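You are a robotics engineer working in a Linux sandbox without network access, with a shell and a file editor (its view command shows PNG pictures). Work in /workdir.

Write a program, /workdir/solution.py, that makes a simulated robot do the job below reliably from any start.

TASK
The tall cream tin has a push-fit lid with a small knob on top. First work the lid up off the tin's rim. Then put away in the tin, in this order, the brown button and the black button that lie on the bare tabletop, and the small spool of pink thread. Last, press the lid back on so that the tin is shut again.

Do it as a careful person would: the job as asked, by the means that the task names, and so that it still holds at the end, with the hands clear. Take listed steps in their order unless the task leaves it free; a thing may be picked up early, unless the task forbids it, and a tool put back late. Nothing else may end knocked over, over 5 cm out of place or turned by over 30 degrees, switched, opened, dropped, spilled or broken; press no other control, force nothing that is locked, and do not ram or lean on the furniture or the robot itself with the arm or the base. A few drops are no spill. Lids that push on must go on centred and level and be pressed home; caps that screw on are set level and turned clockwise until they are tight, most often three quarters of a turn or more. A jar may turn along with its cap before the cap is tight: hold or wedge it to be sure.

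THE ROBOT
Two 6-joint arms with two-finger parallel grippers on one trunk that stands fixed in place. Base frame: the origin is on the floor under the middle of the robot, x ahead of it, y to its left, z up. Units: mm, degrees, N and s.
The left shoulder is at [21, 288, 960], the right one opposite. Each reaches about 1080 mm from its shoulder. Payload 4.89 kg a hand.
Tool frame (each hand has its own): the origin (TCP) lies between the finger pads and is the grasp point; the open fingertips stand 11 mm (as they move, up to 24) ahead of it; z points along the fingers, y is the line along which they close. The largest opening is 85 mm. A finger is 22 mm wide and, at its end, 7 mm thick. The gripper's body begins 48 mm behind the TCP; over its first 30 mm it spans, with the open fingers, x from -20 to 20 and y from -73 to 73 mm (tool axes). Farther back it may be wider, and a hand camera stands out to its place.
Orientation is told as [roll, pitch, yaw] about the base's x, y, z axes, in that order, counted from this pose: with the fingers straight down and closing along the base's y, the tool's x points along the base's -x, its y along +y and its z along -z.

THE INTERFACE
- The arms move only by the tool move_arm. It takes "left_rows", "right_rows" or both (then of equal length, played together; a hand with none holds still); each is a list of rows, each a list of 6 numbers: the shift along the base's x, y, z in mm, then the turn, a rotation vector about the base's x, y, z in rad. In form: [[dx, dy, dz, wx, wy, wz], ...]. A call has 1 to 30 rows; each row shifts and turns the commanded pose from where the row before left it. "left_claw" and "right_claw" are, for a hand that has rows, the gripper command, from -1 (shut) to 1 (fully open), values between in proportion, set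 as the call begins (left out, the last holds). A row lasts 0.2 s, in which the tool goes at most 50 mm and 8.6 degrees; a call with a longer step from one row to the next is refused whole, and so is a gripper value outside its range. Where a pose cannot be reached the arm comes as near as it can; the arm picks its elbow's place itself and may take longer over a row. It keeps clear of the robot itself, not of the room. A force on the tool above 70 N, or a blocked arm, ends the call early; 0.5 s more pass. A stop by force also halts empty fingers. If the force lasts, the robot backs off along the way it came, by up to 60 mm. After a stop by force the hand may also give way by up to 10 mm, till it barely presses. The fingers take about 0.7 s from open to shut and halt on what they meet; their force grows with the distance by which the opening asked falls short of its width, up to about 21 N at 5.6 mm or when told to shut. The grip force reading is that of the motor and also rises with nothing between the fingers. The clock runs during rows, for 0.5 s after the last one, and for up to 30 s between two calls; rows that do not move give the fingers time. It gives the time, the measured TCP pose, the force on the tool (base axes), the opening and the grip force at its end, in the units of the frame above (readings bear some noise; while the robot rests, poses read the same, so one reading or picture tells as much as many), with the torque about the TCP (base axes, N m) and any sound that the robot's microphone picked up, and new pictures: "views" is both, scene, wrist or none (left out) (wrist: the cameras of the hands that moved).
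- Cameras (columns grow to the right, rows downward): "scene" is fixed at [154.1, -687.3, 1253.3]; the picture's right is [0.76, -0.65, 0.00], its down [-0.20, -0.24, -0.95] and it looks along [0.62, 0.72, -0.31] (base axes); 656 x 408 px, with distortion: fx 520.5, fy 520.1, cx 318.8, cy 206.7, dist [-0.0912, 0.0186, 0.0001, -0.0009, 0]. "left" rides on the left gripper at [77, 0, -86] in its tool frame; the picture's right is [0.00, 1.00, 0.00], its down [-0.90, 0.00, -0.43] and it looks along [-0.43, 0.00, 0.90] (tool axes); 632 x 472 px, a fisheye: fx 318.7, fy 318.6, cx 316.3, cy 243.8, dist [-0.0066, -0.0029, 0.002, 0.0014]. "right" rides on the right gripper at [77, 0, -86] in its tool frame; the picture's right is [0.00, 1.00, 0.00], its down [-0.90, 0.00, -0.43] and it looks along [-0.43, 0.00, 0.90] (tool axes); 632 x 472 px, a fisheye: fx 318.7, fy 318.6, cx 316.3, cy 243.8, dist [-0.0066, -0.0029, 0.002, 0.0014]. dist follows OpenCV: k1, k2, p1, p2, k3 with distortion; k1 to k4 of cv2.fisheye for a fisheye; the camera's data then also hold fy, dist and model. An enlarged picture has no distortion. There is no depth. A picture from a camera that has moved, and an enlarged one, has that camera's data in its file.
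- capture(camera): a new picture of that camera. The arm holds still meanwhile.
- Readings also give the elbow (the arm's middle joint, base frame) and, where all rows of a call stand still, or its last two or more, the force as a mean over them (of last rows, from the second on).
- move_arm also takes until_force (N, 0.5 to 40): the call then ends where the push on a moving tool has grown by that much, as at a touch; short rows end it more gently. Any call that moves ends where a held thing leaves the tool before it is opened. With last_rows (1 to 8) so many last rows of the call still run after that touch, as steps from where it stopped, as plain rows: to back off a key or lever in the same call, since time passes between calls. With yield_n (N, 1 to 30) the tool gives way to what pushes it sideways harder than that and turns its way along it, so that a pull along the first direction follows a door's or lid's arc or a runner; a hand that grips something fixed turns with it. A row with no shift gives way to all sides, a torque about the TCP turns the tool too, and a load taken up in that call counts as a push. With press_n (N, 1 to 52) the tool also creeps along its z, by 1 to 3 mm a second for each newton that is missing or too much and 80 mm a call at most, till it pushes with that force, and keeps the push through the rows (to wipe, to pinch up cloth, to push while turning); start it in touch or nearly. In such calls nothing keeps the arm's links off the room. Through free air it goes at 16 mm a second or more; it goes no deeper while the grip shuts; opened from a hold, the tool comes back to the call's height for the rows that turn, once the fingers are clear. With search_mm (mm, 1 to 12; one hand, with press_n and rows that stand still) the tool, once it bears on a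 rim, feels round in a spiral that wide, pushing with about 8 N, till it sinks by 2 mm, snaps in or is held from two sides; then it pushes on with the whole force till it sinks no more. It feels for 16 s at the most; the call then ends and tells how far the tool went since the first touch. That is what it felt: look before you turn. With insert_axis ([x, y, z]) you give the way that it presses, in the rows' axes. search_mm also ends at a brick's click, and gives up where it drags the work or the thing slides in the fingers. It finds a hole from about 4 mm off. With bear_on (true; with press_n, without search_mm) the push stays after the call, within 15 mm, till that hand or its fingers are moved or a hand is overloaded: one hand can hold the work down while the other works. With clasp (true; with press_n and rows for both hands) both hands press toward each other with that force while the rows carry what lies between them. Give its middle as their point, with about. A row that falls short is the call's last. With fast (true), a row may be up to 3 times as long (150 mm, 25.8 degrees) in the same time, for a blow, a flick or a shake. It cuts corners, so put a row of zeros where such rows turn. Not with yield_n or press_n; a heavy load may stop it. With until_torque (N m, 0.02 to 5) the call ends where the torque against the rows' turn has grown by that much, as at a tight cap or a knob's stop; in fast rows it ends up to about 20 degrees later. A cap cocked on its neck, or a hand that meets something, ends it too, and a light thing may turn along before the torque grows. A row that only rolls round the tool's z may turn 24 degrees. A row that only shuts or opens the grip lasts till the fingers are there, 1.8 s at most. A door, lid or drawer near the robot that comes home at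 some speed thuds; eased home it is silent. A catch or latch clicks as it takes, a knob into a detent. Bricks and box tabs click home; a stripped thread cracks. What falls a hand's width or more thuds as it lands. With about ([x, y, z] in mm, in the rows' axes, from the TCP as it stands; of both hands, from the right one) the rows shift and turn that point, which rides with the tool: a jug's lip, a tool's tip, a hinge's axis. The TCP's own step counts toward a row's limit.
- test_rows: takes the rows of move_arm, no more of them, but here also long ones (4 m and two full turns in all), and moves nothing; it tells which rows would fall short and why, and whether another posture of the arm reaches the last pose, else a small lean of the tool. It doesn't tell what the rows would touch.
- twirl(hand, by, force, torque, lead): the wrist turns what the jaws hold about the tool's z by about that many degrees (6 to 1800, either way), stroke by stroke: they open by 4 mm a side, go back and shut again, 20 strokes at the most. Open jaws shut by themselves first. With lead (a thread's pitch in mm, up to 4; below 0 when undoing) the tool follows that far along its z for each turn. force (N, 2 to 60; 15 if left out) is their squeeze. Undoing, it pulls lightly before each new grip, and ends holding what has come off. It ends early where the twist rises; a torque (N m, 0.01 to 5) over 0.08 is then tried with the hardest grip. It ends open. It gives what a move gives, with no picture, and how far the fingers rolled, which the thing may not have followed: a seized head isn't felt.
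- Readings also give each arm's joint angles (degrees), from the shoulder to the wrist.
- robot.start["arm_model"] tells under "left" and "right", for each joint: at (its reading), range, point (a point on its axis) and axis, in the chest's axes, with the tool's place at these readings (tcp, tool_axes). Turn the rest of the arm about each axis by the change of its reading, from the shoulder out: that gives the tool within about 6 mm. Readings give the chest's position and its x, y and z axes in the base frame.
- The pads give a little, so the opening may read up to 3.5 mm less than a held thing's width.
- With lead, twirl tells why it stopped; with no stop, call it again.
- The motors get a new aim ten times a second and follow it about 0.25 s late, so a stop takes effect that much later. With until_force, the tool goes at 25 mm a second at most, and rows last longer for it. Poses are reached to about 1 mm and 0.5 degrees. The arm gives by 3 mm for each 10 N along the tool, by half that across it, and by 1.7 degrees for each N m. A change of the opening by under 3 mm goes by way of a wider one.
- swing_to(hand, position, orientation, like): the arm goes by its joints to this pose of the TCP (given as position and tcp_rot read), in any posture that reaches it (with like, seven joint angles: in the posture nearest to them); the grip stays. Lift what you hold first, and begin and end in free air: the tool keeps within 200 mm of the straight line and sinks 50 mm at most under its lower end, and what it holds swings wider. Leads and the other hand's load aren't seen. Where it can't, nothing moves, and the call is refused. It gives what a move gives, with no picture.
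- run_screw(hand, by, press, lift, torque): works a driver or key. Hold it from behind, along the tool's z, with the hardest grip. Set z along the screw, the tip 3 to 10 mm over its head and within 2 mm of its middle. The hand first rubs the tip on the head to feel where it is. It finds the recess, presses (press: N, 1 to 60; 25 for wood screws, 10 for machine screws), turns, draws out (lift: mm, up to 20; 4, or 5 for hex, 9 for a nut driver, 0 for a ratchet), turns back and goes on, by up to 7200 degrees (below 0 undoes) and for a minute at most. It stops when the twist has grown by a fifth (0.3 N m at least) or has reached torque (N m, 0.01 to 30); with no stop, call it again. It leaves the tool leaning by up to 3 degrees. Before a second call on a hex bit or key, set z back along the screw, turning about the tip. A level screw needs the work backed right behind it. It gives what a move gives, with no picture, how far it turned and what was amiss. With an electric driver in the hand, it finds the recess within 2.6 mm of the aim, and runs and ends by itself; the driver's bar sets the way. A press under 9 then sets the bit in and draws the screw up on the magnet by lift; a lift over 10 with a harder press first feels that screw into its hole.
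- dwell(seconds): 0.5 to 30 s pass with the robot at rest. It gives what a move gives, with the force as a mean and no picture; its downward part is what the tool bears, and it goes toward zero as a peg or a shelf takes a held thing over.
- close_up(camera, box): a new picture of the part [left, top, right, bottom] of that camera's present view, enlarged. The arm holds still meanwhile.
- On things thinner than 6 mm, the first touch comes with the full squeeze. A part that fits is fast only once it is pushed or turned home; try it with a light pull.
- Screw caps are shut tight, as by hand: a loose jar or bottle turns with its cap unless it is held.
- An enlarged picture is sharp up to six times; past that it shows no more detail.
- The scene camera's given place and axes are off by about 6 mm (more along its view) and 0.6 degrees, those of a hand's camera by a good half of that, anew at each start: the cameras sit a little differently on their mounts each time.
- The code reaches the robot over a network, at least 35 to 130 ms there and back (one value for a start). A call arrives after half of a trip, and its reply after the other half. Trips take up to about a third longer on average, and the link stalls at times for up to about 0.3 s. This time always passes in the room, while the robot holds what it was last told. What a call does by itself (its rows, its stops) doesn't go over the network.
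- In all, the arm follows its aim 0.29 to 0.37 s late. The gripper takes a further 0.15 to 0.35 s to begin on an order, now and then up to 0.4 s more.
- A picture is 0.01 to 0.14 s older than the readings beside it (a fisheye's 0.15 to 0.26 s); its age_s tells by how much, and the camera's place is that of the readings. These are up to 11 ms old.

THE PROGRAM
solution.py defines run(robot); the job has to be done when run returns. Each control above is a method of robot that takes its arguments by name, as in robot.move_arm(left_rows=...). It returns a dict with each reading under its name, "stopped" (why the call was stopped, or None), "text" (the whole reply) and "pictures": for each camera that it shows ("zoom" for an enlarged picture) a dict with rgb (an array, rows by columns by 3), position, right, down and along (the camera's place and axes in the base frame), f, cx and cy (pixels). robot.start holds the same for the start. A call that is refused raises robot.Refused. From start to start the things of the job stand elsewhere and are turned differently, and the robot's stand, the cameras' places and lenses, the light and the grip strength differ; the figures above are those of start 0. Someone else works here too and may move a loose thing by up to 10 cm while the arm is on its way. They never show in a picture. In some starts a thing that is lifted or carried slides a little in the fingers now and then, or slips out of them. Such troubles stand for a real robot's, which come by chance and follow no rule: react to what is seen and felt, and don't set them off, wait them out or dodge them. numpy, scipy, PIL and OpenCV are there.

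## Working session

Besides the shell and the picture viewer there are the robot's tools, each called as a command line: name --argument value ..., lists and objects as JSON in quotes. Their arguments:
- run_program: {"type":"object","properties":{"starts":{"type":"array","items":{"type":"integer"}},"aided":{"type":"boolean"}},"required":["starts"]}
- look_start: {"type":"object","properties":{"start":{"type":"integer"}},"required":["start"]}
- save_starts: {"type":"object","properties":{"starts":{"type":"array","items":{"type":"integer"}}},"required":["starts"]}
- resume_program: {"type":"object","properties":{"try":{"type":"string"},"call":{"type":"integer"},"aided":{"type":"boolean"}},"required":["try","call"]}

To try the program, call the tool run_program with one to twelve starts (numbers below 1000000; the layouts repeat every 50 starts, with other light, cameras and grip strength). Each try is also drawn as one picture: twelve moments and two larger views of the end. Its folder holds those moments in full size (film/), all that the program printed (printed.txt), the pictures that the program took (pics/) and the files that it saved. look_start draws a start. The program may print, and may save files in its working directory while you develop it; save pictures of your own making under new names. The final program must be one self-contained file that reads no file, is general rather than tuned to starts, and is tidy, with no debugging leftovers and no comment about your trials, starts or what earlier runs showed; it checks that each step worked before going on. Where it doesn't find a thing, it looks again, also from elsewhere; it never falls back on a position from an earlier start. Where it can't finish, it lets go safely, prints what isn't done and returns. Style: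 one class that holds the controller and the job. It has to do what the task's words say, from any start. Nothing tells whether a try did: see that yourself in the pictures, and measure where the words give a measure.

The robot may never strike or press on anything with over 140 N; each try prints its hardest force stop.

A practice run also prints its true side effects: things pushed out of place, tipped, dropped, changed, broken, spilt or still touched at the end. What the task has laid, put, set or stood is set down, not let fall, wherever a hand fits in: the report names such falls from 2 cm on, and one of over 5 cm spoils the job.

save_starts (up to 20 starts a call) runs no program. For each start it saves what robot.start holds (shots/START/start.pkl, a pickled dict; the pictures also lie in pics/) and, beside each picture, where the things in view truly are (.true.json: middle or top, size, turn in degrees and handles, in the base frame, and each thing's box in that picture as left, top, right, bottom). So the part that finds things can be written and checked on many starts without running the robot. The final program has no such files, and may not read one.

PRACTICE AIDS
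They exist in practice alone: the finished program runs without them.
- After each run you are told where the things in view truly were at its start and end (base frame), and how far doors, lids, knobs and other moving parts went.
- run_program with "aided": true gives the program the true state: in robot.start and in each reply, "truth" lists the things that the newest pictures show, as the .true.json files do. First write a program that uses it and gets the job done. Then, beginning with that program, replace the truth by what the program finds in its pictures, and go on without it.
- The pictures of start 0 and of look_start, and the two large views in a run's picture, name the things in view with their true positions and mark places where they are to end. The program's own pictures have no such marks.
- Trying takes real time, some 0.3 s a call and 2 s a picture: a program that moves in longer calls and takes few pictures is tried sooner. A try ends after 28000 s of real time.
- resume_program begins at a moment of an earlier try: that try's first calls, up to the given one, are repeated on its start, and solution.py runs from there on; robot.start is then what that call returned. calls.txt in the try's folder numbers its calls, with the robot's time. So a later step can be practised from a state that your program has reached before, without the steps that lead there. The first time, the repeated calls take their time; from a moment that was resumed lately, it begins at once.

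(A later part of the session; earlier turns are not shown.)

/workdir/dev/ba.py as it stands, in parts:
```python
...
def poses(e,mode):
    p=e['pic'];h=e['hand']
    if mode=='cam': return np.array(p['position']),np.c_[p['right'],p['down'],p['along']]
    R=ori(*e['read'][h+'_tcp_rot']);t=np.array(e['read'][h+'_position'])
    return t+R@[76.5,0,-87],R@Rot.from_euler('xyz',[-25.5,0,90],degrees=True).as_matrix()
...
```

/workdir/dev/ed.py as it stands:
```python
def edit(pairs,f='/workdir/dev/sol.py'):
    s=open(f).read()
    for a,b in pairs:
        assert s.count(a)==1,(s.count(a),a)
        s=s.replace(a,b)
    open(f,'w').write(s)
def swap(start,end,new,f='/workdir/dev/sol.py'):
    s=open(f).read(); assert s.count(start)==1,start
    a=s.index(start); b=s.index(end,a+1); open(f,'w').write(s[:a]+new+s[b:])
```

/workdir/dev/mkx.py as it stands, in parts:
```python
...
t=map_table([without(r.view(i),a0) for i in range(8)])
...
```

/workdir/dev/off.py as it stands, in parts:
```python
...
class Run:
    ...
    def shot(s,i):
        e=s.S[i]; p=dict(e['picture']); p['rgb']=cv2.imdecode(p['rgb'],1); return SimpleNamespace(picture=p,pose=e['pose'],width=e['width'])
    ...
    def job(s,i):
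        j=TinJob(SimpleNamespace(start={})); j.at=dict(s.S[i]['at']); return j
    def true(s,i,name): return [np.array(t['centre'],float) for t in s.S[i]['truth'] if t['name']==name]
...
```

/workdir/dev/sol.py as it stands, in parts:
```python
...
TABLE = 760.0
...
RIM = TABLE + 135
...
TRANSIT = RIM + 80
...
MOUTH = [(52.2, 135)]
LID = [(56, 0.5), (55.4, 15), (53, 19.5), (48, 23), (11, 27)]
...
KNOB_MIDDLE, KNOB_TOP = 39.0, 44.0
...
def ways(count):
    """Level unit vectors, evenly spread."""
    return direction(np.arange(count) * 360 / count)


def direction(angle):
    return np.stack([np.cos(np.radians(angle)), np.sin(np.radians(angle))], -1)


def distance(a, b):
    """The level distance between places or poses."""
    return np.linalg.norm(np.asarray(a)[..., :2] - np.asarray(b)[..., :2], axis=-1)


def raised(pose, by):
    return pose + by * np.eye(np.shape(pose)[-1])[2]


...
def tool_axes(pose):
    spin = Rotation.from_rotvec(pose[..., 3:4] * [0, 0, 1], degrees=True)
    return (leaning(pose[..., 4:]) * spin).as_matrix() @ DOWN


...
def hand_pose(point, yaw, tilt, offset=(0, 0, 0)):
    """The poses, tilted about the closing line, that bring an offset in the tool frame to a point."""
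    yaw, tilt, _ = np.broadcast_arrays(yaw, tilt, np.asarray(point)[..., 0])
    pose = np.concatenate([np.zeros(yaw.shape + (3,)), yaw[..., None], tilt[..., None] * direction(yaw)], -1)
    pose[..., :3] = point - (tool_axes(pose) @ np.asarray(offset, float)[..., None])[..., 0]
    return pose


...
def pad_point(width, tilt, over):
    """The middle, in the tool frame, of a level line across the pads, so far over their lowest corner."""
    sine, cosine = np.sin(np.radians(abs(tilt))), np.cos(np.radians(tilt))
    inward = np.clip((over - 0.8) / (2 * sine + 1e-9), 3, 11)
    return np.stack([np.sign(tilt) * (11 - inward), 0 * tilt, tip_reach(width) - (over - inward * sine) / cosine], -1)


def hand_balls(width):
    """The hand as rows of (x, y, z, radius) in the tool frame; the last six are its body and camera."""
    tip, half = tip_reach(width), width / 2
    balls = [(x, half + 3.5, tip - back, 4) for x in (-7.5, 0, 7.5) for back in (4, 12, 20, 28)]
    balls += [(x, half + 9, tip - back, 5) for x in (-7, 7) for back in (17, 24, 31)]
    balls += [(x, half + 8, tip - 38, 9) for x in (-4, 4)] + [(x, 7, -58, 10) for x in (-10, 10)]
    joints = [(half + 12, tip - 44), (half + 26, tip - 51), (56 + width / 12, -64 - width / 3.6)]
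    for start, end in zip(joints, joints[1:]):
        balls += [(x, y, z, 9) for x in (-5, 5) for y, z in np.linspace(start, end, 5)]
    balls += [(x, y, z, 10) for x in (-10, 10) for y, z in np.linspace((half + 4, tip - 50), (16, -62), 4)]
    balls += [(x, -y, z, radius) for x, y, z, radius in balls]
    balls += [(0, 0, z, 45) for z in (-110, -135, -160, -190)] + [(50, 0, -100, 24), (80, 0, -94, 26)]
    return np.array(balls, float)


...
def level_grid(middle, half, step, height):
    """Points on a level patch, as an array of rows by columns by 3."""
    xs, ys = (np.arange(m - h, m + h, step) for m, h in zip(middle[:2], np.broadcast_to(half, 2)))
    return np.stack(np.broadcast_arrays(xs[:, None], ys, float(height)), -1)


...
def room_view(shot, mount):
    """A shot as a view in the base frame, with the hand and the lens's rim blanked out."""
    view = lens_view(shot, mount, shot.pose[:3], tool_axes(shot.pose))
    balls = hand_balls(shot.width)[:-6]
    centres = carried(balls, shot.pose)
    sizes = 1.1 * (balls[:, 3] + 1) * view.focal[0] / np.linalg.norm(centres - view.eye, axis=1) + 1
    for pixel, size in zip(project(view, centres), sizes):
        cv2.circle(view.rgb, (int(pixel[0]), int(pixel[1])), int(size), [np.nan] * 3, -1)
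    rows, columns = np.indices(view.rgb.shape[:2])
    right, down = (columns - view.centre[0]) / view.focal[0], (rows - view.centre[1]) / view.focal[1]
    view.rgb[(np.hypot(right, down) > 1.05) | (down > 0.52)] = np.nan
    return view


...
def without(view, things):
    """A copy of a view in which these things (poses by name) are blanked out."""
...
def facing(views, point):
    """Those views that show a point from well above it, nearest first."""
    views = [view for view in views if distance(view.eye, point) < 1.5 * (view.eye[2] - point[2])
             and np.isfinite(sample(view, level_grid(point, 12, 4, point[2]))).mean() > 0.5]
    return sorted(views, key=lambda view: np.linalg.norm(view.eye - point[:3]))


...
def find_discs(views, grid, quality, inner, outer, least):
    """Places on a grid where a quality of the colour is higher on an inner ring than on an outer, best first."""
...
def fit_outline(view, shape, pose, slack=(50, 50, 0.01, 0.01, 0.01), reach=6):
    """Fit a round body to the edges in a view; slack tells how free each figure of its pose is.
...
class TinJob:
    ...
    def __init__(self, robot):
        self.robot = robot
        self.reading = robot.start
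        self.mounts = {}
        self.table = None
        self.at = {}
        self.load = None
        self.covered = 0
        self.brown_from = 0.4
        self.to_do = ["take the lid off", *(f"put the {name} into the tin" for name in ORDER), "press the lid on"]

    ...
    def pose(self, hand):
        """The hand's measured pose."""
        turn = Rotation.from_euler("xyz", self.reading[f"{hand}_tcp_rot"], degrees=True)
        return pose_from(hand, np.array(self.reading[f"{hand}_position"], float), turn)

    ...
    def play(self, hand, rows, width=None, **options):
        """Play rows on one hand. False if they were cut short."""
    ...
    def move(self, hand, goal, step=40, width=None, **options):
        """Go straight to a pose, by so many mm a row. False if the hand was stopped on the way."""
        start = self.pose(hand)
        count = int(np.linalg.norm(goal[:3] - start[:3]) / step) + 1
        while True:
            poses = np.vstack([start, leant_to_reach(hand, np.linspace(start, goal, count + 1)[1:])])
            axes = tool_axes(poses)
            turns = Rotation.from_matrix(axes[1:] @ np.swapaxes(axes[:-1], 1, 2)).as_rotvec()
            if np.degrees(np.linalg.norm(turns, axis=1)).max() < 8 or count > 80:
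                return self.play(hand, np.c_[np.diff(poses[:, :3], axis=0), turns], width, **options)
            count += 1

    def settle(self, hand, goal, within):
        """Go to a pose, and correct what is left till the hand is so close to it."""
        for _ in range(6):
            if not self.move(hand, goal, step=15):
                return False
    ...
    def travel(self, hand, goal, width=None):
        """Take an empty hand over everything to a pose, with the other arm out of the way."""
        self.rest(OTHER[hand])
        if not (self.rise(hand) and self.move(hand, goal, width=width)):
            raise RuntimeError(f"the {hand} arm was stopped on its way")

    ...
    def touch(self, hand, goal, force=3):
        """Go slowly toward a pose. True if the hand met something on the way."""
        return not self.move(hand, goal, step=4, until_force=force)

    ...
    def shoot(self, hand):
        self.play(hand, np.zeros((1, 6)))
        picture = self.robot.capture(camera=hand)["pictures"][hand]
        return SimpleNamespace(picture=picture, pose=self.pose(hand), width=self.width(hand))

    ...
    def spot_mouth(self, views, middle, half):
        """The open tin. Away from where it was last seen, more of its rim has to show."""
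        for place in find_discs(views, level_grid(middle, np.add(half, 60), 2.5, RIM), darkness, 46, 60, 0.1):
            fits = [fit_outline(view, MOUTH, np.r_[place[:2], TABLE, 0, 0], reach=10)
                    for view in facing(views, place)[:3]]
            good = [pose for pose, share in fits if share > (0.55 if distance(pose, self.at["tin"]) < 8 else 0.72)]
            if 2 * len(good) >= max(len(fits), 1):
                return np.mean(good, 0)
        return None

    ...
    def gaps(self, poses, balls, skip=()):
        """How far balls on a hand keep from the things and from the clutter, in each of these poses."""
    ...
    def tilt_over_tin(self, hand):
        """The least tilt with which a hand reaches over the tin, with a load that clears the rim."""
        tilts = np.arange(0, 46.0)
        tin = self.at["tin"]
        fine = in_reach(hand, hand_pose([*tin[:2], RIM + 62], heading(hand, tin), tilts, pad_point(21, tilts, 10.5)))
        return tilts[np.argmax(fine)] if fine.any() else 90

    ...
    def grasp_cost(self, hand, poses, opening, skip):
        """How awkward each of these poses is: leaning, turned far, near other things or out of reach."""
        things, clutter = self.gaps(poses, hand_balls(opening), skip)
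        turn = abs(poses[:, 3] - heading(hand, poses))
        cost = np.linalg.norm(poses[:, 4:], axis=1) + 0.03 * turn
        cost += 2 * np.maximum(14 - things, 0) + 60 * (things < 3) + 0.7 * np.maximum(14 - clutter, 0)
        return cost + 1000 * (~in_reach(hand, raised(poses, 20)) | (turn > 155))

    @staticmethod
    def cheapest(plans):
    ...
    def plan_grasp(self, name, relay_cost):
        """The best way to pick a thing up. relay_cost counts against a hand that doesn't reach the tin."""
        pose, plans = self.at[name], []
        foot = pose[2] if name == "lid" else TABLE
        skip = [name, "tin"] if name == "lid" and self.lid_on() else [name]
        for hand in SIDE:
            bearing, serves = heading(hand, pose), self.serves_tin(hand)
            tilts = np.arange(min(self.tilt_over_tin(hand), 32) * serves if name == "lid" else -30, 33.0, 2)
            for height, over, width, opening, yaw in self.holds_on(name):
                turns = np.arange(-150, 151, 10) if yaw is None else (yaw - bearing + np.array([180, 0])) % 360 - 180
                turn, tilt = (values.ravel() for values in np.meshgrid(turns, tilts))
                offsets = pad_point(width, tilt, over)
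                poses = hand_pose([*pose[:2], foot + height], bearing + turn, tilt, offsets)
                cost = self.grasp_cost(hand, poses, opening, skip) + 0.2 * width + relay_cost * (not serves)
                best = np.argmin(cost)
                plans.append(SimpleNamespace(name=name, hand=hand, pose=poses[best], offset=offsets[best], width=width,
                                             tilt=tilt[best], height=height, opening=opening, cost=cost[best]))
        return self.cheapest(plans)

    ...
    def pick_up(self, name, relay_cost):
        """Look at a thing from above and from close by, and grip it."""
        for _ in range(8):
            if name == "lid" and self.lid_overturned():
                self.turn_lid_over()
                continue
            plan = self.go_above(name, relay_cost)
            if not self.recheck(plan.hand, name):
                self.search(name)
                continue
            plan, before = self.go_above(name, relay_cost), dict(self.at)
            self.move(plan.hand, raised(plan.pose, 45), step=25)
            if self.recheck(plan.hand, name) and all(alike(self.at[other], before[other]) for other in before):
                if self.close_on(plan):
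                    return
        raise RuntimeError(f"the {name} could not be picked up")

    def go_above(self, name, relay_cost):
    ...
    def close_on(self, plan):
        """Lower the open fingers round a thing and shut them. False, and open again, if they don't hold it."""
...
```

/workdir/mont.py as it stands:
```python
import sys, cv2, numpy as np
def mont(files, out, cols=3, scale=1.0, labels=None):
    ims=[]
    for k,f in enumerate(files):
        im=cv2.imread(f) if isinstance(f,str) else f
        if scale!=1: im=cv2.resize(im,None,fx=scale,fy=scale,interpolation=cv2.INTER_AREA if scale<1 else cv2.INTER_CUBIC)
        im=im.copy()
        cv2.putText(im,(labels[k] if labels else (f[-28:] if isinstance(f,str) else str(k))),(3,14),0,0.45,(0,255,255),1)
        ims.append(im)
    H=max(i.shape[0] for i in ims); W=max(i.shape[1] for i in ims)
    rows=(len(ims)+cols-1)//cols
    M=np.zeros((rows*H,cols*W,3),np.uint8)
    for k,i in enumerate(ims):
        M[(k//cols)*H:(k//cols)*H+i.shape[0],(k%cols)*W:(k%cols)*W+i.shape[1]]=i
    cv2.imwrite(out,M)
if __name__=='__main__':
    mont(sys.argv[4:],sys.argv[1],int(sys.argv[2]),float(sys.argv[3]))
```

```bash
cd /workdir; cat runs/019_start52/trace.txt | cut -c1-220 | tail -90; ls runs/019_start52; 
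```

```text
100  151.1      spot #18x1 tin [ 774.2 -288.4  760.    -0.    -0. ] err [0.2 1.6] tz 827.0 tilt 0
100  151.1   look_into_tin -> 0
100  151.1   search ['brown button', '[ 801.8 -221.2  947.6   15.     0.1    0. ]']
107  160.7      spot #20x2 tin [ 773.8 -289.9  760.     0.     0. ] err [-0.2  0.1] tz 827.0 tilt 0
107  160.7      spot #20x2 brown button [ 802.7 -228.4  760.    -0.     0. ] err [-0.3  0.6] tz 762.0 tilt 0
107  160.7   fetch ['brown button']
107  160.7    pick_up ['brown button', 12]
107  160.7     plan_grasp -> {'name': 'brown button', 'hand': 'right', 'pose': '[ 803.4 -226.8  786.6 -115.5  -10.3  -21.7]', 'width': 22, 'tilt': 24.0, 'cost': 54.3}
110  168.2       spot #21x1 tin [ 773.8 -290.3  760.    -0.    -0. ] err [-0.2 -0.3] tz 827.0 tilt 0
110  168.2       spot #21x1 brown button [ 803.9 -228.4  760.    -0.     0. ] err [0.9 0.6] tz 762.0 tilt 0
110  168.2       spot #21x1 black button unseen [[803.0, -229.0, 762.0], [866.0, -87.0, 762.0]]
110  168.2     plan_grasp -> {'name': 'brown button', 'hand': 'right', 'pose': '[ 804.  -228.4  786.5 -115.6   -8.6  -18. ]', 'width': 22, 'tilt': 20.0, 'cost': 50.0}
114  172.7       spot #22x1 tin MISS [[774.0, -290.0, 827.0]]
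114  172.7       spot #22x1 brown button [ 803.5 -228.8  760.     0.     0. ] err [0.5 0.2] tz 762.0 tilt 0
114  172.7       spot #22x1 black button unseen [[803.0, -229.0, 762.0], [866.0, -87.0, 762.0]]
114  172.7     close_on [{'name': 'brown button', 'hand': 'right', 'pose': '[ 804.  -228.4  786.5 -115.6   -8.6  -18. ]', 'width': 22, 'tilt': 20.0, 'cost': 50.0}]
117  176.6     close_on -> False
117  176.6     plan_grasp -> {'name': 'brown button', 'hand': 'right', 'pose': '[ 803.9 -228.   786.6 -115.6   -9.5  -19.8]', 'width': 22, 'tilt': 22.0, 'cost': 52.2}
121  180.8       spot #23x1 tin [ 774.1 -290.4  760.    -0.    -0. ] err [ 0.1 -0.4] tz 827.0 tilt 0
121  180.8       spot #23x1 brown button [ 804.3 -228.5  760.     0.     0. ] err [1.3 0.5] tz 762.0 tilt 0
121  180.8       spot #23x1 black button unseen [[803.0, -229.0, 762.0], [866.0, -87.0, 762.0]]
121  180.8     plan_grasp -> {'name': 'brown button', 'hand': 'right', 'pose': '[ 804.3 -228.4  786.5 -115.6   -8.6  -18. ]', 'width': 22, 'tilt': 20.0, 'cost': 49.8}
125  185.3       spot #24x1 tin MISS [[774.0, -290.0, 827.0]]
125  185.3       spot #24x1 brown button [ 803.4 -228.9  760.     0.     0. ] err [0.4 0.1] tz 762.0 tilt 0
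125  185.3       spot #24x1 black button unseen [[803.0, -229.0, 762.0], [866.0, -87.0, 762.0]]
125  185.3     close_on [{'name': 'brown button', 'hand': 'right', 'pose': '[ 804.3 -228.4  786.5 -115.6   -8.6  -18. ]', 'width': 22, 'tilt': 20.0, 'cost': 49.8}]
131  192.3     close_on -> False
131  192.3     plan_grasp -> {'name': 'brown button', 'hand': 'right', 'pose': '[ 803.8 -228.1  786.6 -115.6   -9.5  -19.8]', 'width': 22, 'tilt': 22.0, 'cost': 52.2}
135  196.6       spot #25x1 tin [ 774.1 -290.9  760.    -0.    -0. ] err [ 0.1 -0.9] tz 827.0 tilt 0
135  196.6       spot #25x1 brown button [ 804.1 -228.5  760.     0.    -0. ] err [1.1 0.5] tz 762.0 tilt 0
135  196.6       spot #25x1 black button unseen [[803.0, -229.0, 762.0], [866.0, -87.0, 762.0]]
135  196.6     plan_grasp -> {'name': 'brown button', 'hand': 'right', 'pose': '[ 803.8 -229.2  786.4 -115.6   -7.8  -16.2]', 'width': 22, 'tilt': 18.0, 'cost': 47.4}
139  201.1       spot #26x1 tin MISS [[774.0, -290.0, 827.0]]
139  201.1       spot #26x1 brown button [ 803.3 -228.9  760.     0.     0. ] err [0.3 0.1] tz 762.0 tilt 0
139  201.1       spot #26x1 black button unseen [[803.0, -229.0, 762.0], [866.0, -87.0, 762.0]]
139  201.1     close_on [{'name': 'brown button', 'hand': 'right', 'pose': '[ 803.8 -229.2  786.4 -115.6   -7.8  -16.2]', 'width': 22, 'tilt': 18.0, 'cost': 47.4}]
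141  203.9     close_on -> False
141  203.9     plan_grasp -> {'name': 'brown button', 'hand': 'right', 'pose': '[ 803.7 -228.1  786.6 -115.6   -9.5  -19.8]', 'width': 22, 'tilt': 22.0, 'cost': 51.9}
145  208.1       spot #27x1 tin [ 774.1 -291.1  760.    -0.    -0. ] err [ 0.1 -1.1] tz 827.0 tilt 0
145  208.1       spot #27x1 brown button [ 803.9 -228.3  760.    -0.     0. ] err [0.9 0.7] tz 762.0 tilt 0
145  208.1       spot #27x1 black button unseen [[803.0, -229.0, 762.0], [866.0, -87.0, 762.0]]
145  208.1     plan_grasp -> {'name': 'brown button', 'hand': 'right', 'pose': '[ 803.6 -229.   786.4 -115.6   -7.8  -16.2]', 'width': 22, 'tilt': 18.0, 'cost': 47.1}
149  212.6       spot #28x1 tin MISS [[774.0, -290.0, 827.0]]
149  212.6       spot #28x1 brown button [ 803.4 -228.9  760.     0.     0. ] err [0.4 0.1] tz 762.0 tilt 0
149  212.6       spot #28x1 black button unseen [[803.0, -229.0, 762.0], [866.0, -87.0, 762.0]]
149  212.6     close_on [{'name': 'brown button', 'hand': 'right', 'pose': '[ 803.6 -229.   786.4 -115.6   -7.8  -16.2]', 'width': 22, 'tilt': 18.0, 'cost': 47.1}]
154  218.7     close_on -> False
154  218.7     plan_grasp -> {'name': 'brown button', 'hand': 'right', 'pose': '[ 803.4 -228.9  786.5 -115.6   -8.6  -18. ]', 'width': 22, 'tilt': 20.0, 'cost': 50.2}
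158  222.9       spot #29x1 tin [ 773.7 -291.1  760.    -0.    -0. ] err [-0.3 -1.1] tz 827.0 tilt 0
158  222.9       spot #29x1 brown button [ 804.2 -228.4  760.    -0.     0. ] err [1.2 0.6] tz 762.0 tilt 0
158  222.9       spot #29x1 black button unseen [[803.0, -229.0, 762.0], [866.0, -87.0, 762.0]]
158  222.9     plan_grasp -> {'name': 'brown button', 'hand': 'right', 'pose': '[ 803.8 -229.1  786.4 -115.6   -7.8  -16.2]', 'width': 22, 'tilt': 18.0, 'cost': 46.9}
162  227.4       spot #30x1 tin MISS [[774.0, -290.0, 827.0]]
162  227.4       spot #30x1 brown button [ 803.3 -229.1  760.     0.     0. ] err [ 0.3 -0.1] tz 762.0 tilt 0
162  227.4       spot #30x1 black button unseen [[803.0, -229.0, 762.0], [866.0, -87.0, 762.0]]
162  227.4     close_on [{'name': 'brown button', 'hand': 'right', 'pose': '[ 803.8 -229.1  786.4 -115.6   -7.8  -16.2]', 'width': 22, 'tilt': 18.0, 'cost': 46.9}]
167  233.4     close_on -> False
167  233.4     plan_grasp -> {'name': 'brown button', 'hand': 'right', 'pose': '[ 803.3 -229.   786.5 -115.6   -8.6  -18. ]', 'width': 22, 'tilt': 20.0, 'cost': 49.9}
171  237.7       spot #31x1 tin [ 773.6 -291.   760.    -0.    -0. ] err [-0.4 -1. ] tz 827.0 tilt 0
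171  237.7       spot #31x1 brown button [ 804.1 -228.6  760.     0.     0. ] err [1.1 0.4] tz 762.0 tilt 0
171  237.7       spot #31x1 black button unseen [[803.0, -229.0, 762.0], [866.0, -87.0, 762.0]]
171  237.7     plan_grasp -> {'name': 'brown button', 'hand': 'right', 'pose': '[ 803.7 -229.3  786.4 -115.6   -7.8  -16.2]', 'width': 22, 'tilt': 18.0, 'cost': 47.6}
175  242.1       spot #32x1 tin MISS [[774.0, -290.0, 827.0]]
175  242.1       spot #32x1 brown button [ 803.6 -229.   760.     0.     0. ] err [0.6 0. ] tz 762.0 tilt 0
175  242.1       spot #32x1 black button unseen [[803.0, -229.0, 762.0], [866.0, -87.0, 762.0]]
175  242.1     close_on [{'name': 'brown button', 'hand': 'right', 'pose': '[ 803.7 -229.3  786.4 -115.6   -7.8  -16.2]', 'width': 22, 'tilt': 18.0, 'cost': 47.6}]
178  246.0     close_on -> False
178  246.0     plan_grasp -> {'name': 'brown button', 'hand': 'right', 'pose': '[ 803.6 -228.9  786.5 -115.6   -8.6  -18. ]', 'width': 22, 'tilt': 20.0, 'cost': 49.7}
182  250.4       spot #33x1 tin [ 773.6 -290.6  760.    -0.    -0. ] err [-0.4 -0.6] tz 827.0 tilt 0
182  250.4       spot #33x1 brown button [ 804. -228.  760.    0.    0.] err [1. 1.] tz 762.0 tilt 0
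182  250.4       spot #33x1 black button unseen [[803.0, -229.0, 762.0], [866.0, -87.0, 762.0]]
182  250.4     plan_grasp -> {'name': 'brown button', 'hand': 'right', 'pose': '[ 803.7 -228.7  786.4 -115.5   -7.8  -16.2]', 'width': 22, 'tilt': 18.0, 'cost': 47.1}
186  254.9       spot #34x1 tin MISS [[774.0, -290.0, 827.0]]
186  254.9       spot #34x1 lid unseen [[817.0, -461.0, 782.0]]
186  254.9       spot #34x1 brown button [ 803.4 -229.   760.     0.     0. ] err [0.4 0. ] tz 762.0 tilt 0
186  254.9       spot #34x1 black button unseen [[803.0, -229.0, 762.0], [866.0, -87.0, 762.0]]
186  254.9     close_on [{'name': 'brown button', 'hand': 'right', 'pose': '[ 803.7 -228.7  786.4 -115.5   -7.8  -16.2]', 'width': 22, 'tilt': 18.0, 'cost': 47.1}]
190  259.9     close_on -> False
190  259.9     plan_grasp -> {'name': 'brown button', 'hand': 'right', 'pose': '[ 803.8 -228.2  786.6 -115.6   -9.5  -19.8]', 'width': 22, 'tilt': 22.0, 'cost': 51.9}
194  264.1       spot #35x1 tin [ 773.5 -290.5  760.    -0.     0. ] err [ 0.5 -0.5] tz 827.0 tilt 0
194  264.1       spot #35x1 brown button [ 804.3 -228.3  760.     0.     0. ] err [1.3 0.7] tz 762.0 tilt 0
194  264.1       spot #35x1 black button unseen [[803.0, -229.0, 762.0], [866.0, -87.0, 762.0]]
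194  264.1     plan_grasp -> {'name': 'brown button', 'hand': 'right', 'pose': '[ 804.  -229.   786.4 -115.6   -7.8  -16.2]', 'width': 22, 'tilt': 18.0, 'cost': 47.9}
198  268.6       spot #36x1 tin MISS [[773.0, -290.0, 827.0]]
198  268.6       spot #36x1 brown button [ 803.3 -229.   760.     0.     0. ] err [ 0.3 -0. ] tz 762.0 tilt 0
198  268.6       spot #36x1 black button unseen [[803.0, -229.0, 762.0], [866.0, -87.0, 762.0]]
198  268.6     close_on [{'name': 'brown button', 'hand': 'right', 'pose': '[ 804.  -229.   786.4 -115.6   -7.8  -16.2]', 'width': 22, 'tilt': 18.0, 'cost': 47.9}]
200  271.5     close_on -> False
Stopped: the brown button could not be picked up. Not done: put the brown button into the tin; put the black button into the tin; put the spool into the tin; press the lid on.
200  271.5  let_go 
calls.txt
film
film.png
log.pkl
pics
printed.txt
solution.py
trace.txt
```

```bash
cd /workdir; ls dev
```

```text
ba.py
base.py
collect.py
e1.py
e2.py
e3.py
e4.py
e5.py
e6.py
e7.py
ed.py
g.sh
mkx.py
o21.pkl
off.py
p1.py
sol.py
sol_v1.py
t1.py
t10.py
t11.py
t12.py
t13.py
t14.py
t15.py
t16.py
t17.py
t18.py
t19.py
t2.py
t20.py
t21.py
t22.py
t23.py
t3.py
t4.py
t5.py
t6.py
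t7.py
t8.py
t9.py
vis.py
wrap.py
x1.py
x2.py
x3.py
```

```bash
cd /workdir; sed -n 105,125p runs/019_start52/calls.txt | cut -c1-260; cat dev/x3.py; cat dev/t12.py
```

```text
105 159.6 s move_arm
106 160.7 s move_arm
107 160.8 s capture
108 167.2 s move_arm
109 168.2 s move_arm
110 168.4 s capture
111 169.6 s move_arm
112 171.7 s move_arm
113 172.7 s move_arm
114 172.9 s capture
115 174.4 s move_arm
116 175.5 s move_arm
117 176.6 s move_arm
118 178.7 s move_arm
119 179.8 s move_arm
120 180.8 s move_arm
121 181.0 s capture
122 182.3 s move_arm
123 184.3 s move_arm
124 185.3 s move_arm
125 185.5 s capture

def go(self):
    hand = 'right'; p = self.pose(hand); base = np.r_[908.4, -178.2, 945.9, 16., 2.9, .8]
    self.move(hand, raised(base, 14), step=20)
    for r in (4, 2.8, 1.8):
        for w in ways(6):
            aim = np.r_[base[:2] + r * w, base[2:]]
            self.settle(hand, raised(aim, 4), .5); a = self.pose(hand)
            self.touch(hand, raised(aim, -8), force=2); b = self.pose(hand)
            msg = ''
            if b[2] > base[2] - 4:
                self.move(hand, raised(b, -1.2)); self.play(hand, np.zeros((3, 6)))
                F = np.array(self.reading['right_mean force']); T = np.array(self.reading['right_torque'])
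                msg = f"F {F} T {T.tolist()} cp {np.array([-T[1], T[0]]) * 1000 / F[2]} z {self.pose(hand)[2]:.1f}"
            print(r, np.round(w, 1), 'start', a[:2] - base[:2], 'stop', b[:3] - base[:3], msg)
            self.move(hand, raised(self.pose(hand), base[2] + 6 - self.pose(hand)[2]))
        self.shoot(hand); print([(t['name'], t['centre'], t['tilt']) for t in self.truth if t['name'] in ('lid', 'button tin')], self.pose(hand))
from off import *
r=Run(sys.argv[1]); I=[int(a) for a in sys.argv[2:]]
mont([np.ascontiguousarray(r.view(i).raw[...,::-1]) for i in I],'view/a.jpg',2 if len(I)<5 else 3,1 if len(I)<5 else .8,[str(i) for i in I])
```

View /workdir/runs/019_start52/film.png

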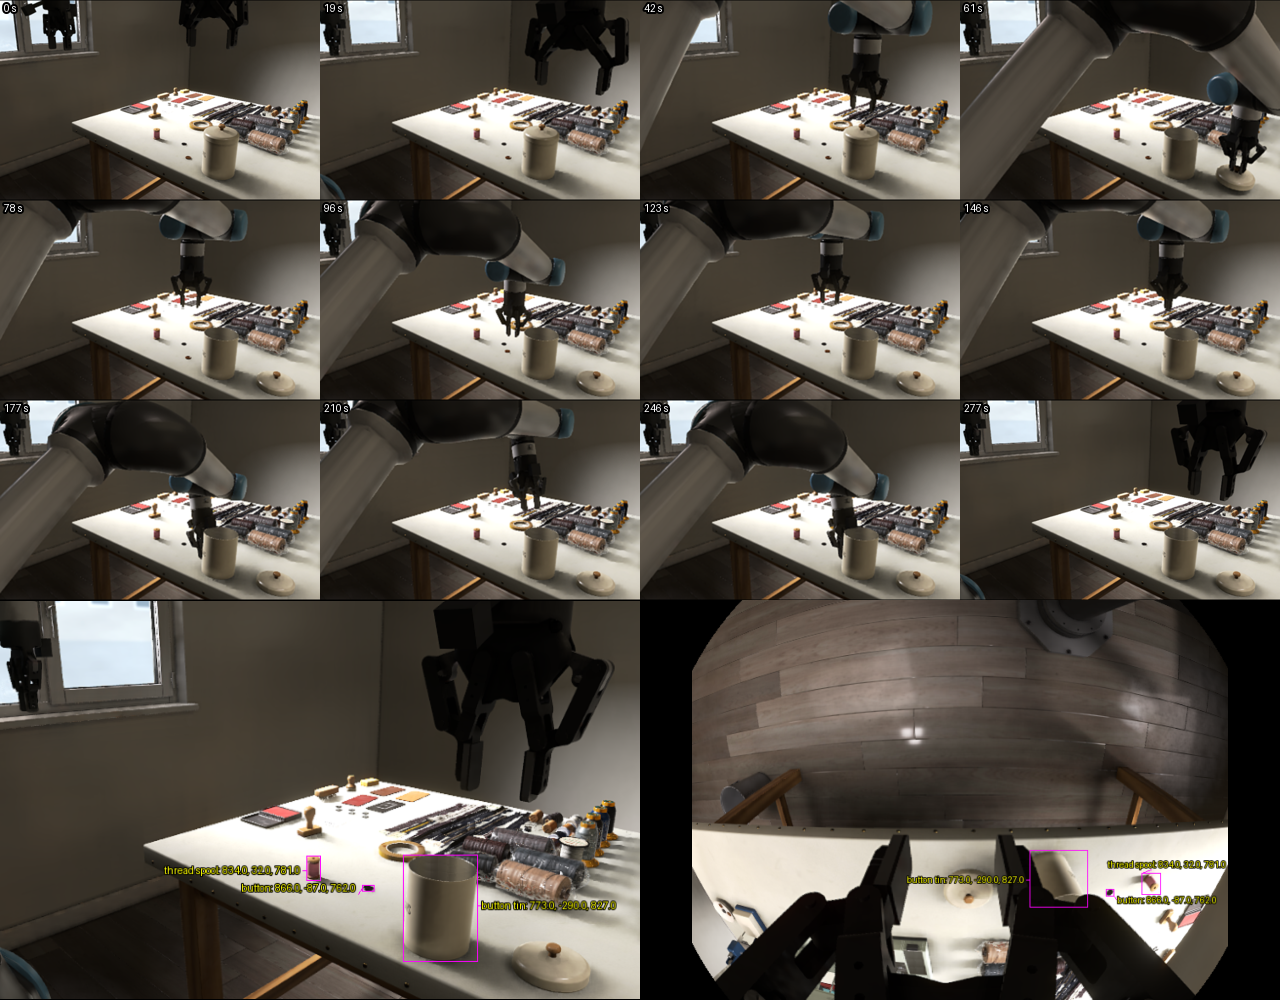

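```bash
cd /workdir; cat > dev/x4.py <<'EOF'

def go(self):
    name = 'brown button'; self.at[name] = np.r_[803.4, -228.9, 760, 0, 0]; self.at['tin'] = np.r_[774, -290, 760., 0, 0]
    hand = 'right'; self.verbose = True
    for tilt in (20, 32, 44):
        offset = pad_point(22, np.array(float(tilt)), 2.6)
        goal = hand_pose([803.4, -228.9, 763], -115.6, tilt, offset)
        print('tilt', tilt, goal, self.gaps(goal[None], hand_balls(40), [name]))
        self.travel(hand, raised(goal, TRANSIT - goal[2]), 40)
        self.move(hand, raised(goal, 45), step=25)
        self.settle(hand, raised(goal, 8), 1.2)
        self.touch(hand, raised(goal, -6))
        self.shoot(hand); print(self.pose(hand) - goal, [(t['name'], t['centre']) for t in self.truth])
        self.robot.capture(camera='scene')
        self.move(hand, raised(self.pose(hand), 40))
EOF
python3 dev/mkx.py 019_start52 21 dev/x4.py
```

```text
(no output)
```

resume_program --try "019_start52" --call 107 --aided true

```text
start 52: the program ran to its end; ended at 198 s after 28 calls; force stops 0; side effects: none; picture: runs/020_start52/film.png
truly, at the start (base frame, mm): button tin middle [774.0, -290.0, 827.0], turned -151.0 degrees; button middle [784.0, -165.0, 762.0], turned -83.0 degrees; button middle [866.0, -87.0, 762.0], turned 100.0 degrees; thread spool middle [834.0, 32.0, 781.0], turned -146.0 degrees; lid middle [774.0, -290.0, 903.0], turned -151.0 degrees
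truly, at the end (base frame, mm): button tin middle [773.0, -291.0, 827.0], turned -151.0 degrees; button middle [803.0, -229.0, 762.0], turned -110.0 degrees; button middle [866.0, -87.0, 762.0], turned 100.0 degrees; thread spool middle [834.0, 32.0, 781.0], turned -146.0 degrees; lid middle [817.0, -461.0, 782.0], turned -164.0 degrees; wrapped thread roll middle [1061.0, -210.0, 787.0], turned 90.0 degrees; wrapped thread roll middle [1047.0, -359.0, 791.0], turned 90.0 degrees; zip tape middle [1107.0, -107.0, 764.0], turned to 0.3 degrees (shut 0.0, open 100.0); double-sided tape roll middle [1078.0, -33.0, 766.0], turned 90.0 degrees; waxed thread roll middle [1165.0, -204.0, 787.0], turned 90.0 degrees; wrapped thread roll middle [1143.0, -352.0, 789.0], turned 90.0 degrees; zip tape middle [1170.0, -130.0, 761.0], turned to 0.0 degrees (shut 0.0, open 100.0); zip tape middle [1174.0, -108.0, 763.0], turned to 0.1 degrees (shut 0.0, open 100.0); zip tape middle [1162.0, -21.0, 762.0], turned to 0.2 degrees (shut 0.0, open 100.0); zip tape middle [1212.0, -159.0, 761.0], turned to -0.1 degrees (shut 0.0, open 100.0); zip tape middle [1194.0, -80.0, 763.0], turned to -0.0 degrees (shut 0.0, open 100.0)
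truly, parts that move: presser lever turns from 0 (shut) to 70 (open) degrees: -0 at the start, -0 to -0 on the way, -0 at the end; thread tension nut turns from -150 (shut) to 150 (open) degrees: 0 at the start, 0 to 0 on the way, 0 at the end; zip tape turns from 0 (shut) to 100 (open) degrees: 0.3 at the start, 0.3 to 0.3 on the way, 0.3 at the end; bobbin cover slides from 0 (shut) to 68 (open) mm: 0 at the start, 0 to 0 on the way, 0 at the end; roller foot turns from 0 (shut) to 360 (open) degrees: 0 at the start, 0 to 0 on the way, 0 at the end; sew button slides from 0 (shut) to 4 (open) mm: -0 at the start, -0 to -0 on the way, -0 at the end; zip tape turns from 0 (shut) to 100 (open) degrees: 0.3 at the start, 0.3 to 0.3 on the way, 0.3 at the end; zip tape turns from 0 (shut) to 100 (open) degrees: 0 at the start, 0 to 0 on the way, 0 at the end
slips 0 searches 0 seats 0 BIGERR 0 MISS 0 t 198.0 end
```

```bash
cd /workdir; cut -c1-230 runs/020_start52/trace.txt; ls runs/020_start52/pics
```

```text
tilt 20 [ 803.4 -228.9  786.5 -115.6   -8.6  -18. ] (array([2.4]), array([150.7]))
  1  166.5    . r [  2.4  -7.5 -30.1] [ 803.8 -228.2  974.4 -115.2   -8.5  -18. ] w 40.4 F [0.6, 0.4, 0.1] T [0.0, 0.0, 0.01]  
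  2  168.5    . r [  -0.4   -0.7 -142.9] [ 802.2 -230.3  832.9 -115.7   -8.6  -17.9] w 40.4 F [0.2, 0.2, 0.4] T [0.0, 0.0, -0.01]  
  3  170.0    . r [  1.2   1.4 -38.4] [ 805.7 -226.3  799.1 -115.7   -8.5  -18.2] w 40.4 F [-0.3, 0.1, 12.0] T [-0.12, 0.08, 0.01]  
  4  171.1    . r [-2.3 -2.6 -4.6] [ 804.3 -228.5  798.7 -115.7   -8.7  -18.7] w 40.4 F [2.6, 2.1, 17.4] T [-0.45, 0.3, 0.0]  
  5  172.2    . r [ -0.9  -0.4 -18.2] [ 804.  -228.6  799.4 -115.6   -8.8  -18.4] w 40.4 F [-0.4, 1.4, 3.2] T [-0.15, 0.01, -0.02] stopped in row 3 (right hand): the force 
  6  173.2    . r [0. 0. 0.] [ 803.6 -229.   799.5 -115.6   -8.8  -18.2] w 40.4 F [0.84, 0.95, 2.84] T [-0.16, 0.06, 0.02]  
[ 0.2 -0.1 13.  -0.  -0.2 -0.1] [('button tin', [773.0, -291.0, 827.0]), ('button', [803.0, -229.0, 762.0]), ('button', [866.0, -87.0, 762.0]), ('thread spool', [834.0, 32.0, 781.0]), ('lid', [817.0, -461.0, 782.0]), ('wrapped thr
  8  174.8    . r [ 0.  0. 40.] [ 802.6 -228.6  837.6 -115.6   -8.7  -17.9] w 40.4 F [-0.1, -0.1, -0.3] T [0.05, 0.0, 0.02]  
tilt 32 [ 805.6 -224.2  786.4 -115.6  -13.8  -28.9] (array([4.6]), array([141.2]))
  9  176.6    . r [  0.    0.  137.4] [ 801.6 -229.7  974.8 -115.6   -8.6  -17.8] w 40.4 F [0.2, 0.0, 1.0] T [-0.01, -0.03, -0.01]  
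 10  177.8    . r [4.  5.5 0.2] [ 806.2 -224.8  975.3 -115.6  -14.1  -28.5] w 40.4 F [-0.3, 0.5, 0.1] T [0.01, -0.01, -0.01]  
 11  179.9    . r [  -0.6    0.6 -143.9] [ 804.6 -223.3  831.9 -115.3  -13.9  -29.2] w 40.4 F [0.5, -0.7, -0.9] T [0.03, -0.01, 0.04]  
 12  181.4    . r [  1.   -0.9 -37.5] [ 806.6 -224.5  795.4 -115.8  -13.8  -28.8] w 40.4 F [-0.5, -0.4, 1.0] T [0.01, -0.02, 0.0]  
 13  183.1    . r [ -1.    0.3 -15. ] [ 806.3 -224.3  784.8 -115.8  -13.9  -28.8] w 40.4 F [0.8, -0.1, 1.0] T [0.04, 0.02, 0.0] stopped in row 4 (right hand): the force 
 14  184.2    . r [0. 0. 0.] [ 806.3 -224.5  784.8 -115.9  -13.9  -28.8] w 40.4 F [0.04, 0.13, 0.36] T [0.0, 0.03, 0.04]  
[ 0.7 -0.3 -1.6 -0.3 -0.1  0. ] [('button tin', [773.0, -291.0, 827.0]), ('button', [803.0, -229.0, 762.0]), ('button', [866.0, -87.0, 762.0]), ('thread spool', [834.0, 32.0, 781.0]), ('lid', [817.0, -461.0, 782.0]), ('wrapped thr
 16  185.7    . r [ 0.  0. 40.] [ 806.9 -225.1  824.  -115.9  -13.8  -28.7] w 40.4 F [0.4, 0.8, -0.2] T [0.01, 0.01, 0.03]  
tilt 44 [ 807.8 -219.6  785.2 -115.6  -19.   -39.7] (array([7.4]), array([134.7]))
 17  187.7    . r [  0.   0. 151.] [ 805.3 -225.4  976.7 -115.9  -13.8  -28.7] w 40.4 F [-0.9, -0.7, 0.1] T [0.01, 0.02, -0.02]  
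 18  189.2    . r [ 2.5  5.8 -1.7] [ 808.8 -218.5  975.6 -115.4  -11.6  -37.8] w 40.4 F [-0.1, 0.4, 0.2] T [-0.01, 0.02, -0.02]  
 19  191.2    . r [  -1.    -1.1 -145.4] [ 805.  -220.1  828.5 -115.5  -18.5  -39.4] w 40.4 F [-0.2, -0.8, 0.4] T [-0.04, -0.01, 0.02]  
 20  192.7    . r [  2.8   0.5 -35.3] [ 809.1 -218.4  792.9 -115.5  -18.8  -39.7] w 40.4 F [0.1, 0.6, -0.6] T [-0.01, 0.05, -0.04]  
 21  193.7    . r [-1.3 -1.2  0.3] [ 808.2 -219.   793.  -115.4  -19.1  -40. ] w 40.4 F [-0.3, 0.1, 1.0] T [-0.01, -0.02, -0.03]  
 22  195.4    . r [ -0.4  -0.6 -13.8] [ 808.4 -220.7  783.6 -115.8  -19.4  -39.9] w 40.4 F [0.0, -1.1, 1.5] T [0.01, -0.02, -0.01] stopped in row 4 (right hand): the force 
 23  196.5    . r [0. 0. 0.] [ 808.3 -220.6  783.6 -115.8  -19.4  -39.9] w 40.4 F [0.02, -0.19, 0.46] T [-0.02, -0.02, -0.01]  
[ 0.5 -1.  -1.6 -0.2 -0.4 -0.2] [('button tin', [773.0, -291.0, 827.0]), ('button', [803.0, -229.0, 762.0]), ('button', [866.0, -87.0, 762.0]), ('thread spool', [834.0, 32.0, 781.0]), ('lid', [817.0, -461.0, 782.0]), ('wrapped thr
 25  198.0    . r [ 0.  0. 40.] [ 808.7 -220.1  822.4 -116.   -18.9  -39.3] w 40.4 F [-0.1, -0.2, -0.3] T [-0.02, 0.02, 0.02]  
end
131_right.json
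131_right.png
139_right.json
139_right.png
140_scene.json
140_scene.png
149_right.json
149_right.png
150_scene.json
150_scene.png
160_right.json
160_right.png
161_scene.json
161_scene.png
```

```bash
cd /workdir/dev; cat > e8.py <<'EOF'
from ed import *
edit([
('''def hand_balls(width):
    """The hand as rows of (x, y, z, radius) in the tool frame; the last six are its body and camera."""
''','''def finger_balls(width):
    """The fingers and their links, as rows of (x, y, z, radius) in the tool frame."""
'''),
('''    balls += [(x, -y, z, radius) for x, y, z, radius in balls]
    balls += [(0, 0, z, 45) for z in (-110, -135, -160, -190)] + [(50, 0, -100, 24), (80, 0, -94, 26)]
    return np.array(balls, float)
''','''    return np.vstack([balls, np.multiply(balls, [1, -1, 1, 1])])


def hand_balls(width):
    """The fingers, with the gripper's body and the camera."""
    body = [(*38 * way, -88, 11) for way in ways(16)] + [(0, 0, z, 48) for z in (-110, -135, -160, -190)]
    return np.vstack([finger_balls(width), body, [(50, 0, -100, 24), (80, 0, -94, 26)]])
'''),
("balls = hand_balls(shot.width)[:-6]","balls = finger_balls(shot.width)"),
('''            if np.degrees(np.linalg.norm(turns, axis=1)).max() < 8 or count > 80:
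                return self.play(hand, np.c_[np.diff(poses[:, :3], axis=0), turns], width, **options)
            count += 1
''','''            if np.degrees(np.linalg.norm(turns, axis=1)).max() < 8 or count > 80:
                break
            count += 1
        if self.play(hand, np.c_[np.diff(poses[:, :3], axis=0), turns], width, **options):
            return True
        late_notice = self.load is None and "held thing" in self.reading["stopped"]
        return late_notice and self.move(hand, goal, step, width, **options)
'''),
('''        for place in find_discs(views, level_grid(middle, np.add(half, 60), 2.5, RIM), darkness, 46, 60, 0.1):
            fits = [fit_outline(view, MOUTH, np.r_[place[:2], TABLE, 0, 0], reach=10)
                    for view in facing(views, place)[:3]]
            good = [pose for pose, share in fits if share > (0.55 if distance(pose, self.at["tin"]) < 8 else 0.72)]
''','''        last = self.at["tin"]
        places = find_discs(views, level_grid(middle, np.add(half, 60), 2.5, RIM), darkness, 46, 60, 0.1)
        for place, reach in [(np.r_[last[:2], RIM], 8), *((place, 20) for place in places)]:
            fits = [fit_outline(view, MOUTH, np.r_[place[:2], TABLE, 0, 0], reach=reach)
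                    for view in facing(views, place)[:3]]
            good = [pose for pose, share in fits if share > (0.55 if distance(pose, last) < 8 else 0.72)]
'''),
("if name == \"lid\" else -30, 33.0, 2)","if name == \"lid\" else -46, 47.0, 2)"),
('''        cost += 2 * np.maximum(14 - things, 0) + 60 * (things < 3) + 0.7 * np.maximum(14 - clutter, 0)
''','''        cost += 2 * np.maximum(14 - things, 0) + 60 * (things < 3) + 0.7 * np.maximum(14 - clutter, 0)
        for missed in self.missed:
            cost += 15 * (abs(poses[:, 3:] - missed[3:]).max(1) < 6)
'''),
('"""How awkward each of these poses is: leaning, turned far, near other things or out of reach."""',
 '"""How awkward each of these poses is: leaning, turned far, cramped, tried in vain or out of reach."""'),
('''        self.load = None
        self.covered = 0
''','''        self.load = None
        self.missed = []
        self.covered = 0
'''),
('''        """Look at a thing from above and from close by, and grip it."""
''','''        """Look at a thing from above and from close by, and grip it."""
        self.missed = []
'''),
('''                if self.close_on(plan):
                    return
''','''                if self.close_on(plan):
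                    return
                self.missed.append(plan.pose)
'''),
])
EOF
cp sol.py sol_v2.py; python3 e8.py; cat t21.py; grep -n "tilts = np.arange" sol.py
```

```text
from off import *
from multiprocessing import Pool
def work(name):
    r=Run(name); out=[]
    for i,s in enumerate(r.S):
        T=r.true(i,'button tin'); L=r.true(i,'lid')
        if not T or 'tin' not in s['at'] or (L and L[0][2]>890 and distance(L[0],T[0])<60): continue
        v=r.view(i); tin=np.r_[T[0][:2],TABLE,0,0]
        if distance(v.eye,tin)>330: continue
        kind='free'
        if s['load'] and s['load']['name']=='lid':
            ld=s['load']; ex=np.r_[raised(s['pose'][:3]+tool_axes(s['pose'])@ld['offset'],-KNOB_MIDDLE),0,0]
            lid,_=fit_outline(v,LID,ex,slack=(3,3,6,1.5,1.5)); v=without(v,{'lid':lid}); kind='seat'
        elif s['load']: kind='load'
        elif distance(v.eye,tin)<20: kind='above'
        for place in find_discs([v],level_grid(tin,185,2.5,RIM),darkness,46,60,.1):
            if not facing([v],place): continue
            p,sh=fit_outline(v,MOUTH,np.r_[place[:2],TABLE,0,0],reach=10)
            if sh<.45: continue
            rings=np.array([body_points([(q,135)],p,144) for q in (24,32,39,46)])
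            d=darkness(sample(v,rings)); st=abs(np.diff(d)); plain=np.mean(st[np.isfinite(st)]<.04)
            e=p[:2]-tin[:2]; u=(tin[:2]-v.eye[:2]); dd=np.linalg.norm(u); u/=dd
            out.append((name,i,kind,e,e@u,e@[-u[1],u[0]],dd,sh,plain,np.isfinite(d).mean(), (lid[:2]-L[0][:2]) if kind=='seat' and L else None))
    return out
if __name__=='__main__':
    names=[p.split('/')[1] for q in sys.argv[1:] for p in sorted(glob.glob(f'runs/{q}*/log.pkl'))]
    O=sum(Pool(2).map(work,names),[]); pickle.dump(O,open('dev/o21.pkl','wb'))
    for o in O:
        if np.linalg.norm(o[3])>5: print('false',o[:3],o[3],np.round(o[6:10],2))
    for k in ('free','load','above','seat'):
        A=np.array([o[4:10] for o in O if o[2]==k and np.linalg.norm(o[3])<=5]); print(k,len(A)); print(np.percentile(A,[0,5,50,95,100],axis=0))
    for o in O:
        if o[2]=='seat' and np.linalg.norm(o[3])<=5: print(o[:2],o[3],np.round(o[4:10],2),o[10])
799:        tilts = np.arange(0, 46.0)
846:            tilts = np.arange(min(self.tilt_over_tin(hand), 32) * serves if name == "lid" else -46, 47.0, 2)
```

```bash
cd /workdir/dev; cat > e9.py <<'EOF'
from ed import *
edit([
('''            tilts = np.arange(min(self.tilt_over_tin(hand), 32) * serves if name == "lid" else -46, 47.0, 2)
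''','''            least, most = (min(self.tilt_over_tin(hand), 32) * serves, 32) if name == "lid" else (-46, 46)
            tilts = np.arange(least, most + 1.0, 2)
''')])
EOF
python3 e9.py; cd ..; cat > dev/t24.py <<'EOF'
from off import *
from multiprocessing import Pool
def work(name):
    r=Run(name); out=[]
    for i,s in enumerate(r.S):
        T=r.true(i,'button tin'); L=r.true(i,'lid')
        if not T or 'tin' not in s['at'] or (L and L[0][2]>890 and distance(L[0],T[0])<60): continue
        v=r.view(i); tin=np.r_[T[0][:2],TABLE,0,0]
        if distance(v.eye,tin)>250: continue
        kind='free'
        if s['load'] and s['load']['name']=='lid':
            ld=s['load']; ex=np.r_[raised(s['pose'][:3]+tool_axes(s['pose'])@ld['offset'],-KNOB_MIDDLE),0,0]
            lid,_=fit_outline(v,LID,ex,slack=(3,3,6,1.5,1.5)); v=without(v,{'lid':lid}); kind='seat'
        elif s['load']: kind='load'
        elif distance(v.eye,tin)<20: kind='above'
        if not facing([v],raised(tin,135)): continue
        rng=np.random.default_rng(i)
        for off in (0,11,45):
            j=r.job(i); j.at['tin']=tin.copy(); j.at['tin'][:2]+=off*direction(rng.uniform(0,360))
            p=j.spot_mouth([v],j.at['tin'],125)
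            out.append((name,i,kind,off,np.nan if p is None else distance(p,tin)))
    return out
if __name__=='__main__':
    names=[p.split('/')[1] for q in sys.argv[1:] for p in sorted(glob.glob(f'runs/{q}*/log.pkl'))]
    O=sum(Pool(2).map(work,names),[])
    for k in ('free','load','above','seat'):
        for off in (0,11,45):
            E=np.array([o[4] for o in O if o[2]==k and o[3]==off]); print(k,off,len(E),'miss',np.isnan(E).sum(),'bad',(E>4).sum(),np.nanpercentile(E,[50,95,100]))
    print([o for o in O if o[4]>4 or (np.isnan(o[4]) and o[2]!='free')][:20])
EOF
time python3 dev/t24.py 017 019
```

```text
free 0 69 miss 0 bad 0 [1.04 2.42 3.25]
free 11 69 miss 2 bad 0 [1.04 2.37 3.27]
free 45 69 miss 5 bad 0 [1.04 2.4  3.27]
load 0 47 miss 0 bad 0 [0.64 1.28 2.21]
load 11 47 miss 2 bad 0 [0.68 1.27 2.2 ]
load 45 47 miss 3 bad 0 [0.64 1.31 2.22]
above 0 64 miss 0 bad 0 [0.97 1.58 1.69]
above 11 64 miss 0 bad 0 [0.98 1.59 1.69]
above 45 64 miss 1 bad 0 [0.98 1.58 1.69]
seat 0 16 miss 0 bad 0 [1.09 2.68 2.7 ]
seat 11 16 miss 0 bad 0 [1.   2.69 2.73]
seat 45 16 miss 0 bad 0 [1.09 2.66 2.71]
[('017_start17', 23, 'load', 11, nan), ('017_start17', 23, 'load', 45, nan), ('017_start23', 21, 'load', 11, nan), ('017_start23', 21, 'load', 45, nan), ('017_start27', 25, 'load', 45, nan), ('019_start50', 14, 'above', 45, nan)]
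real	0m24.822s
user	0m47.664s
sys	0m0.745s
```

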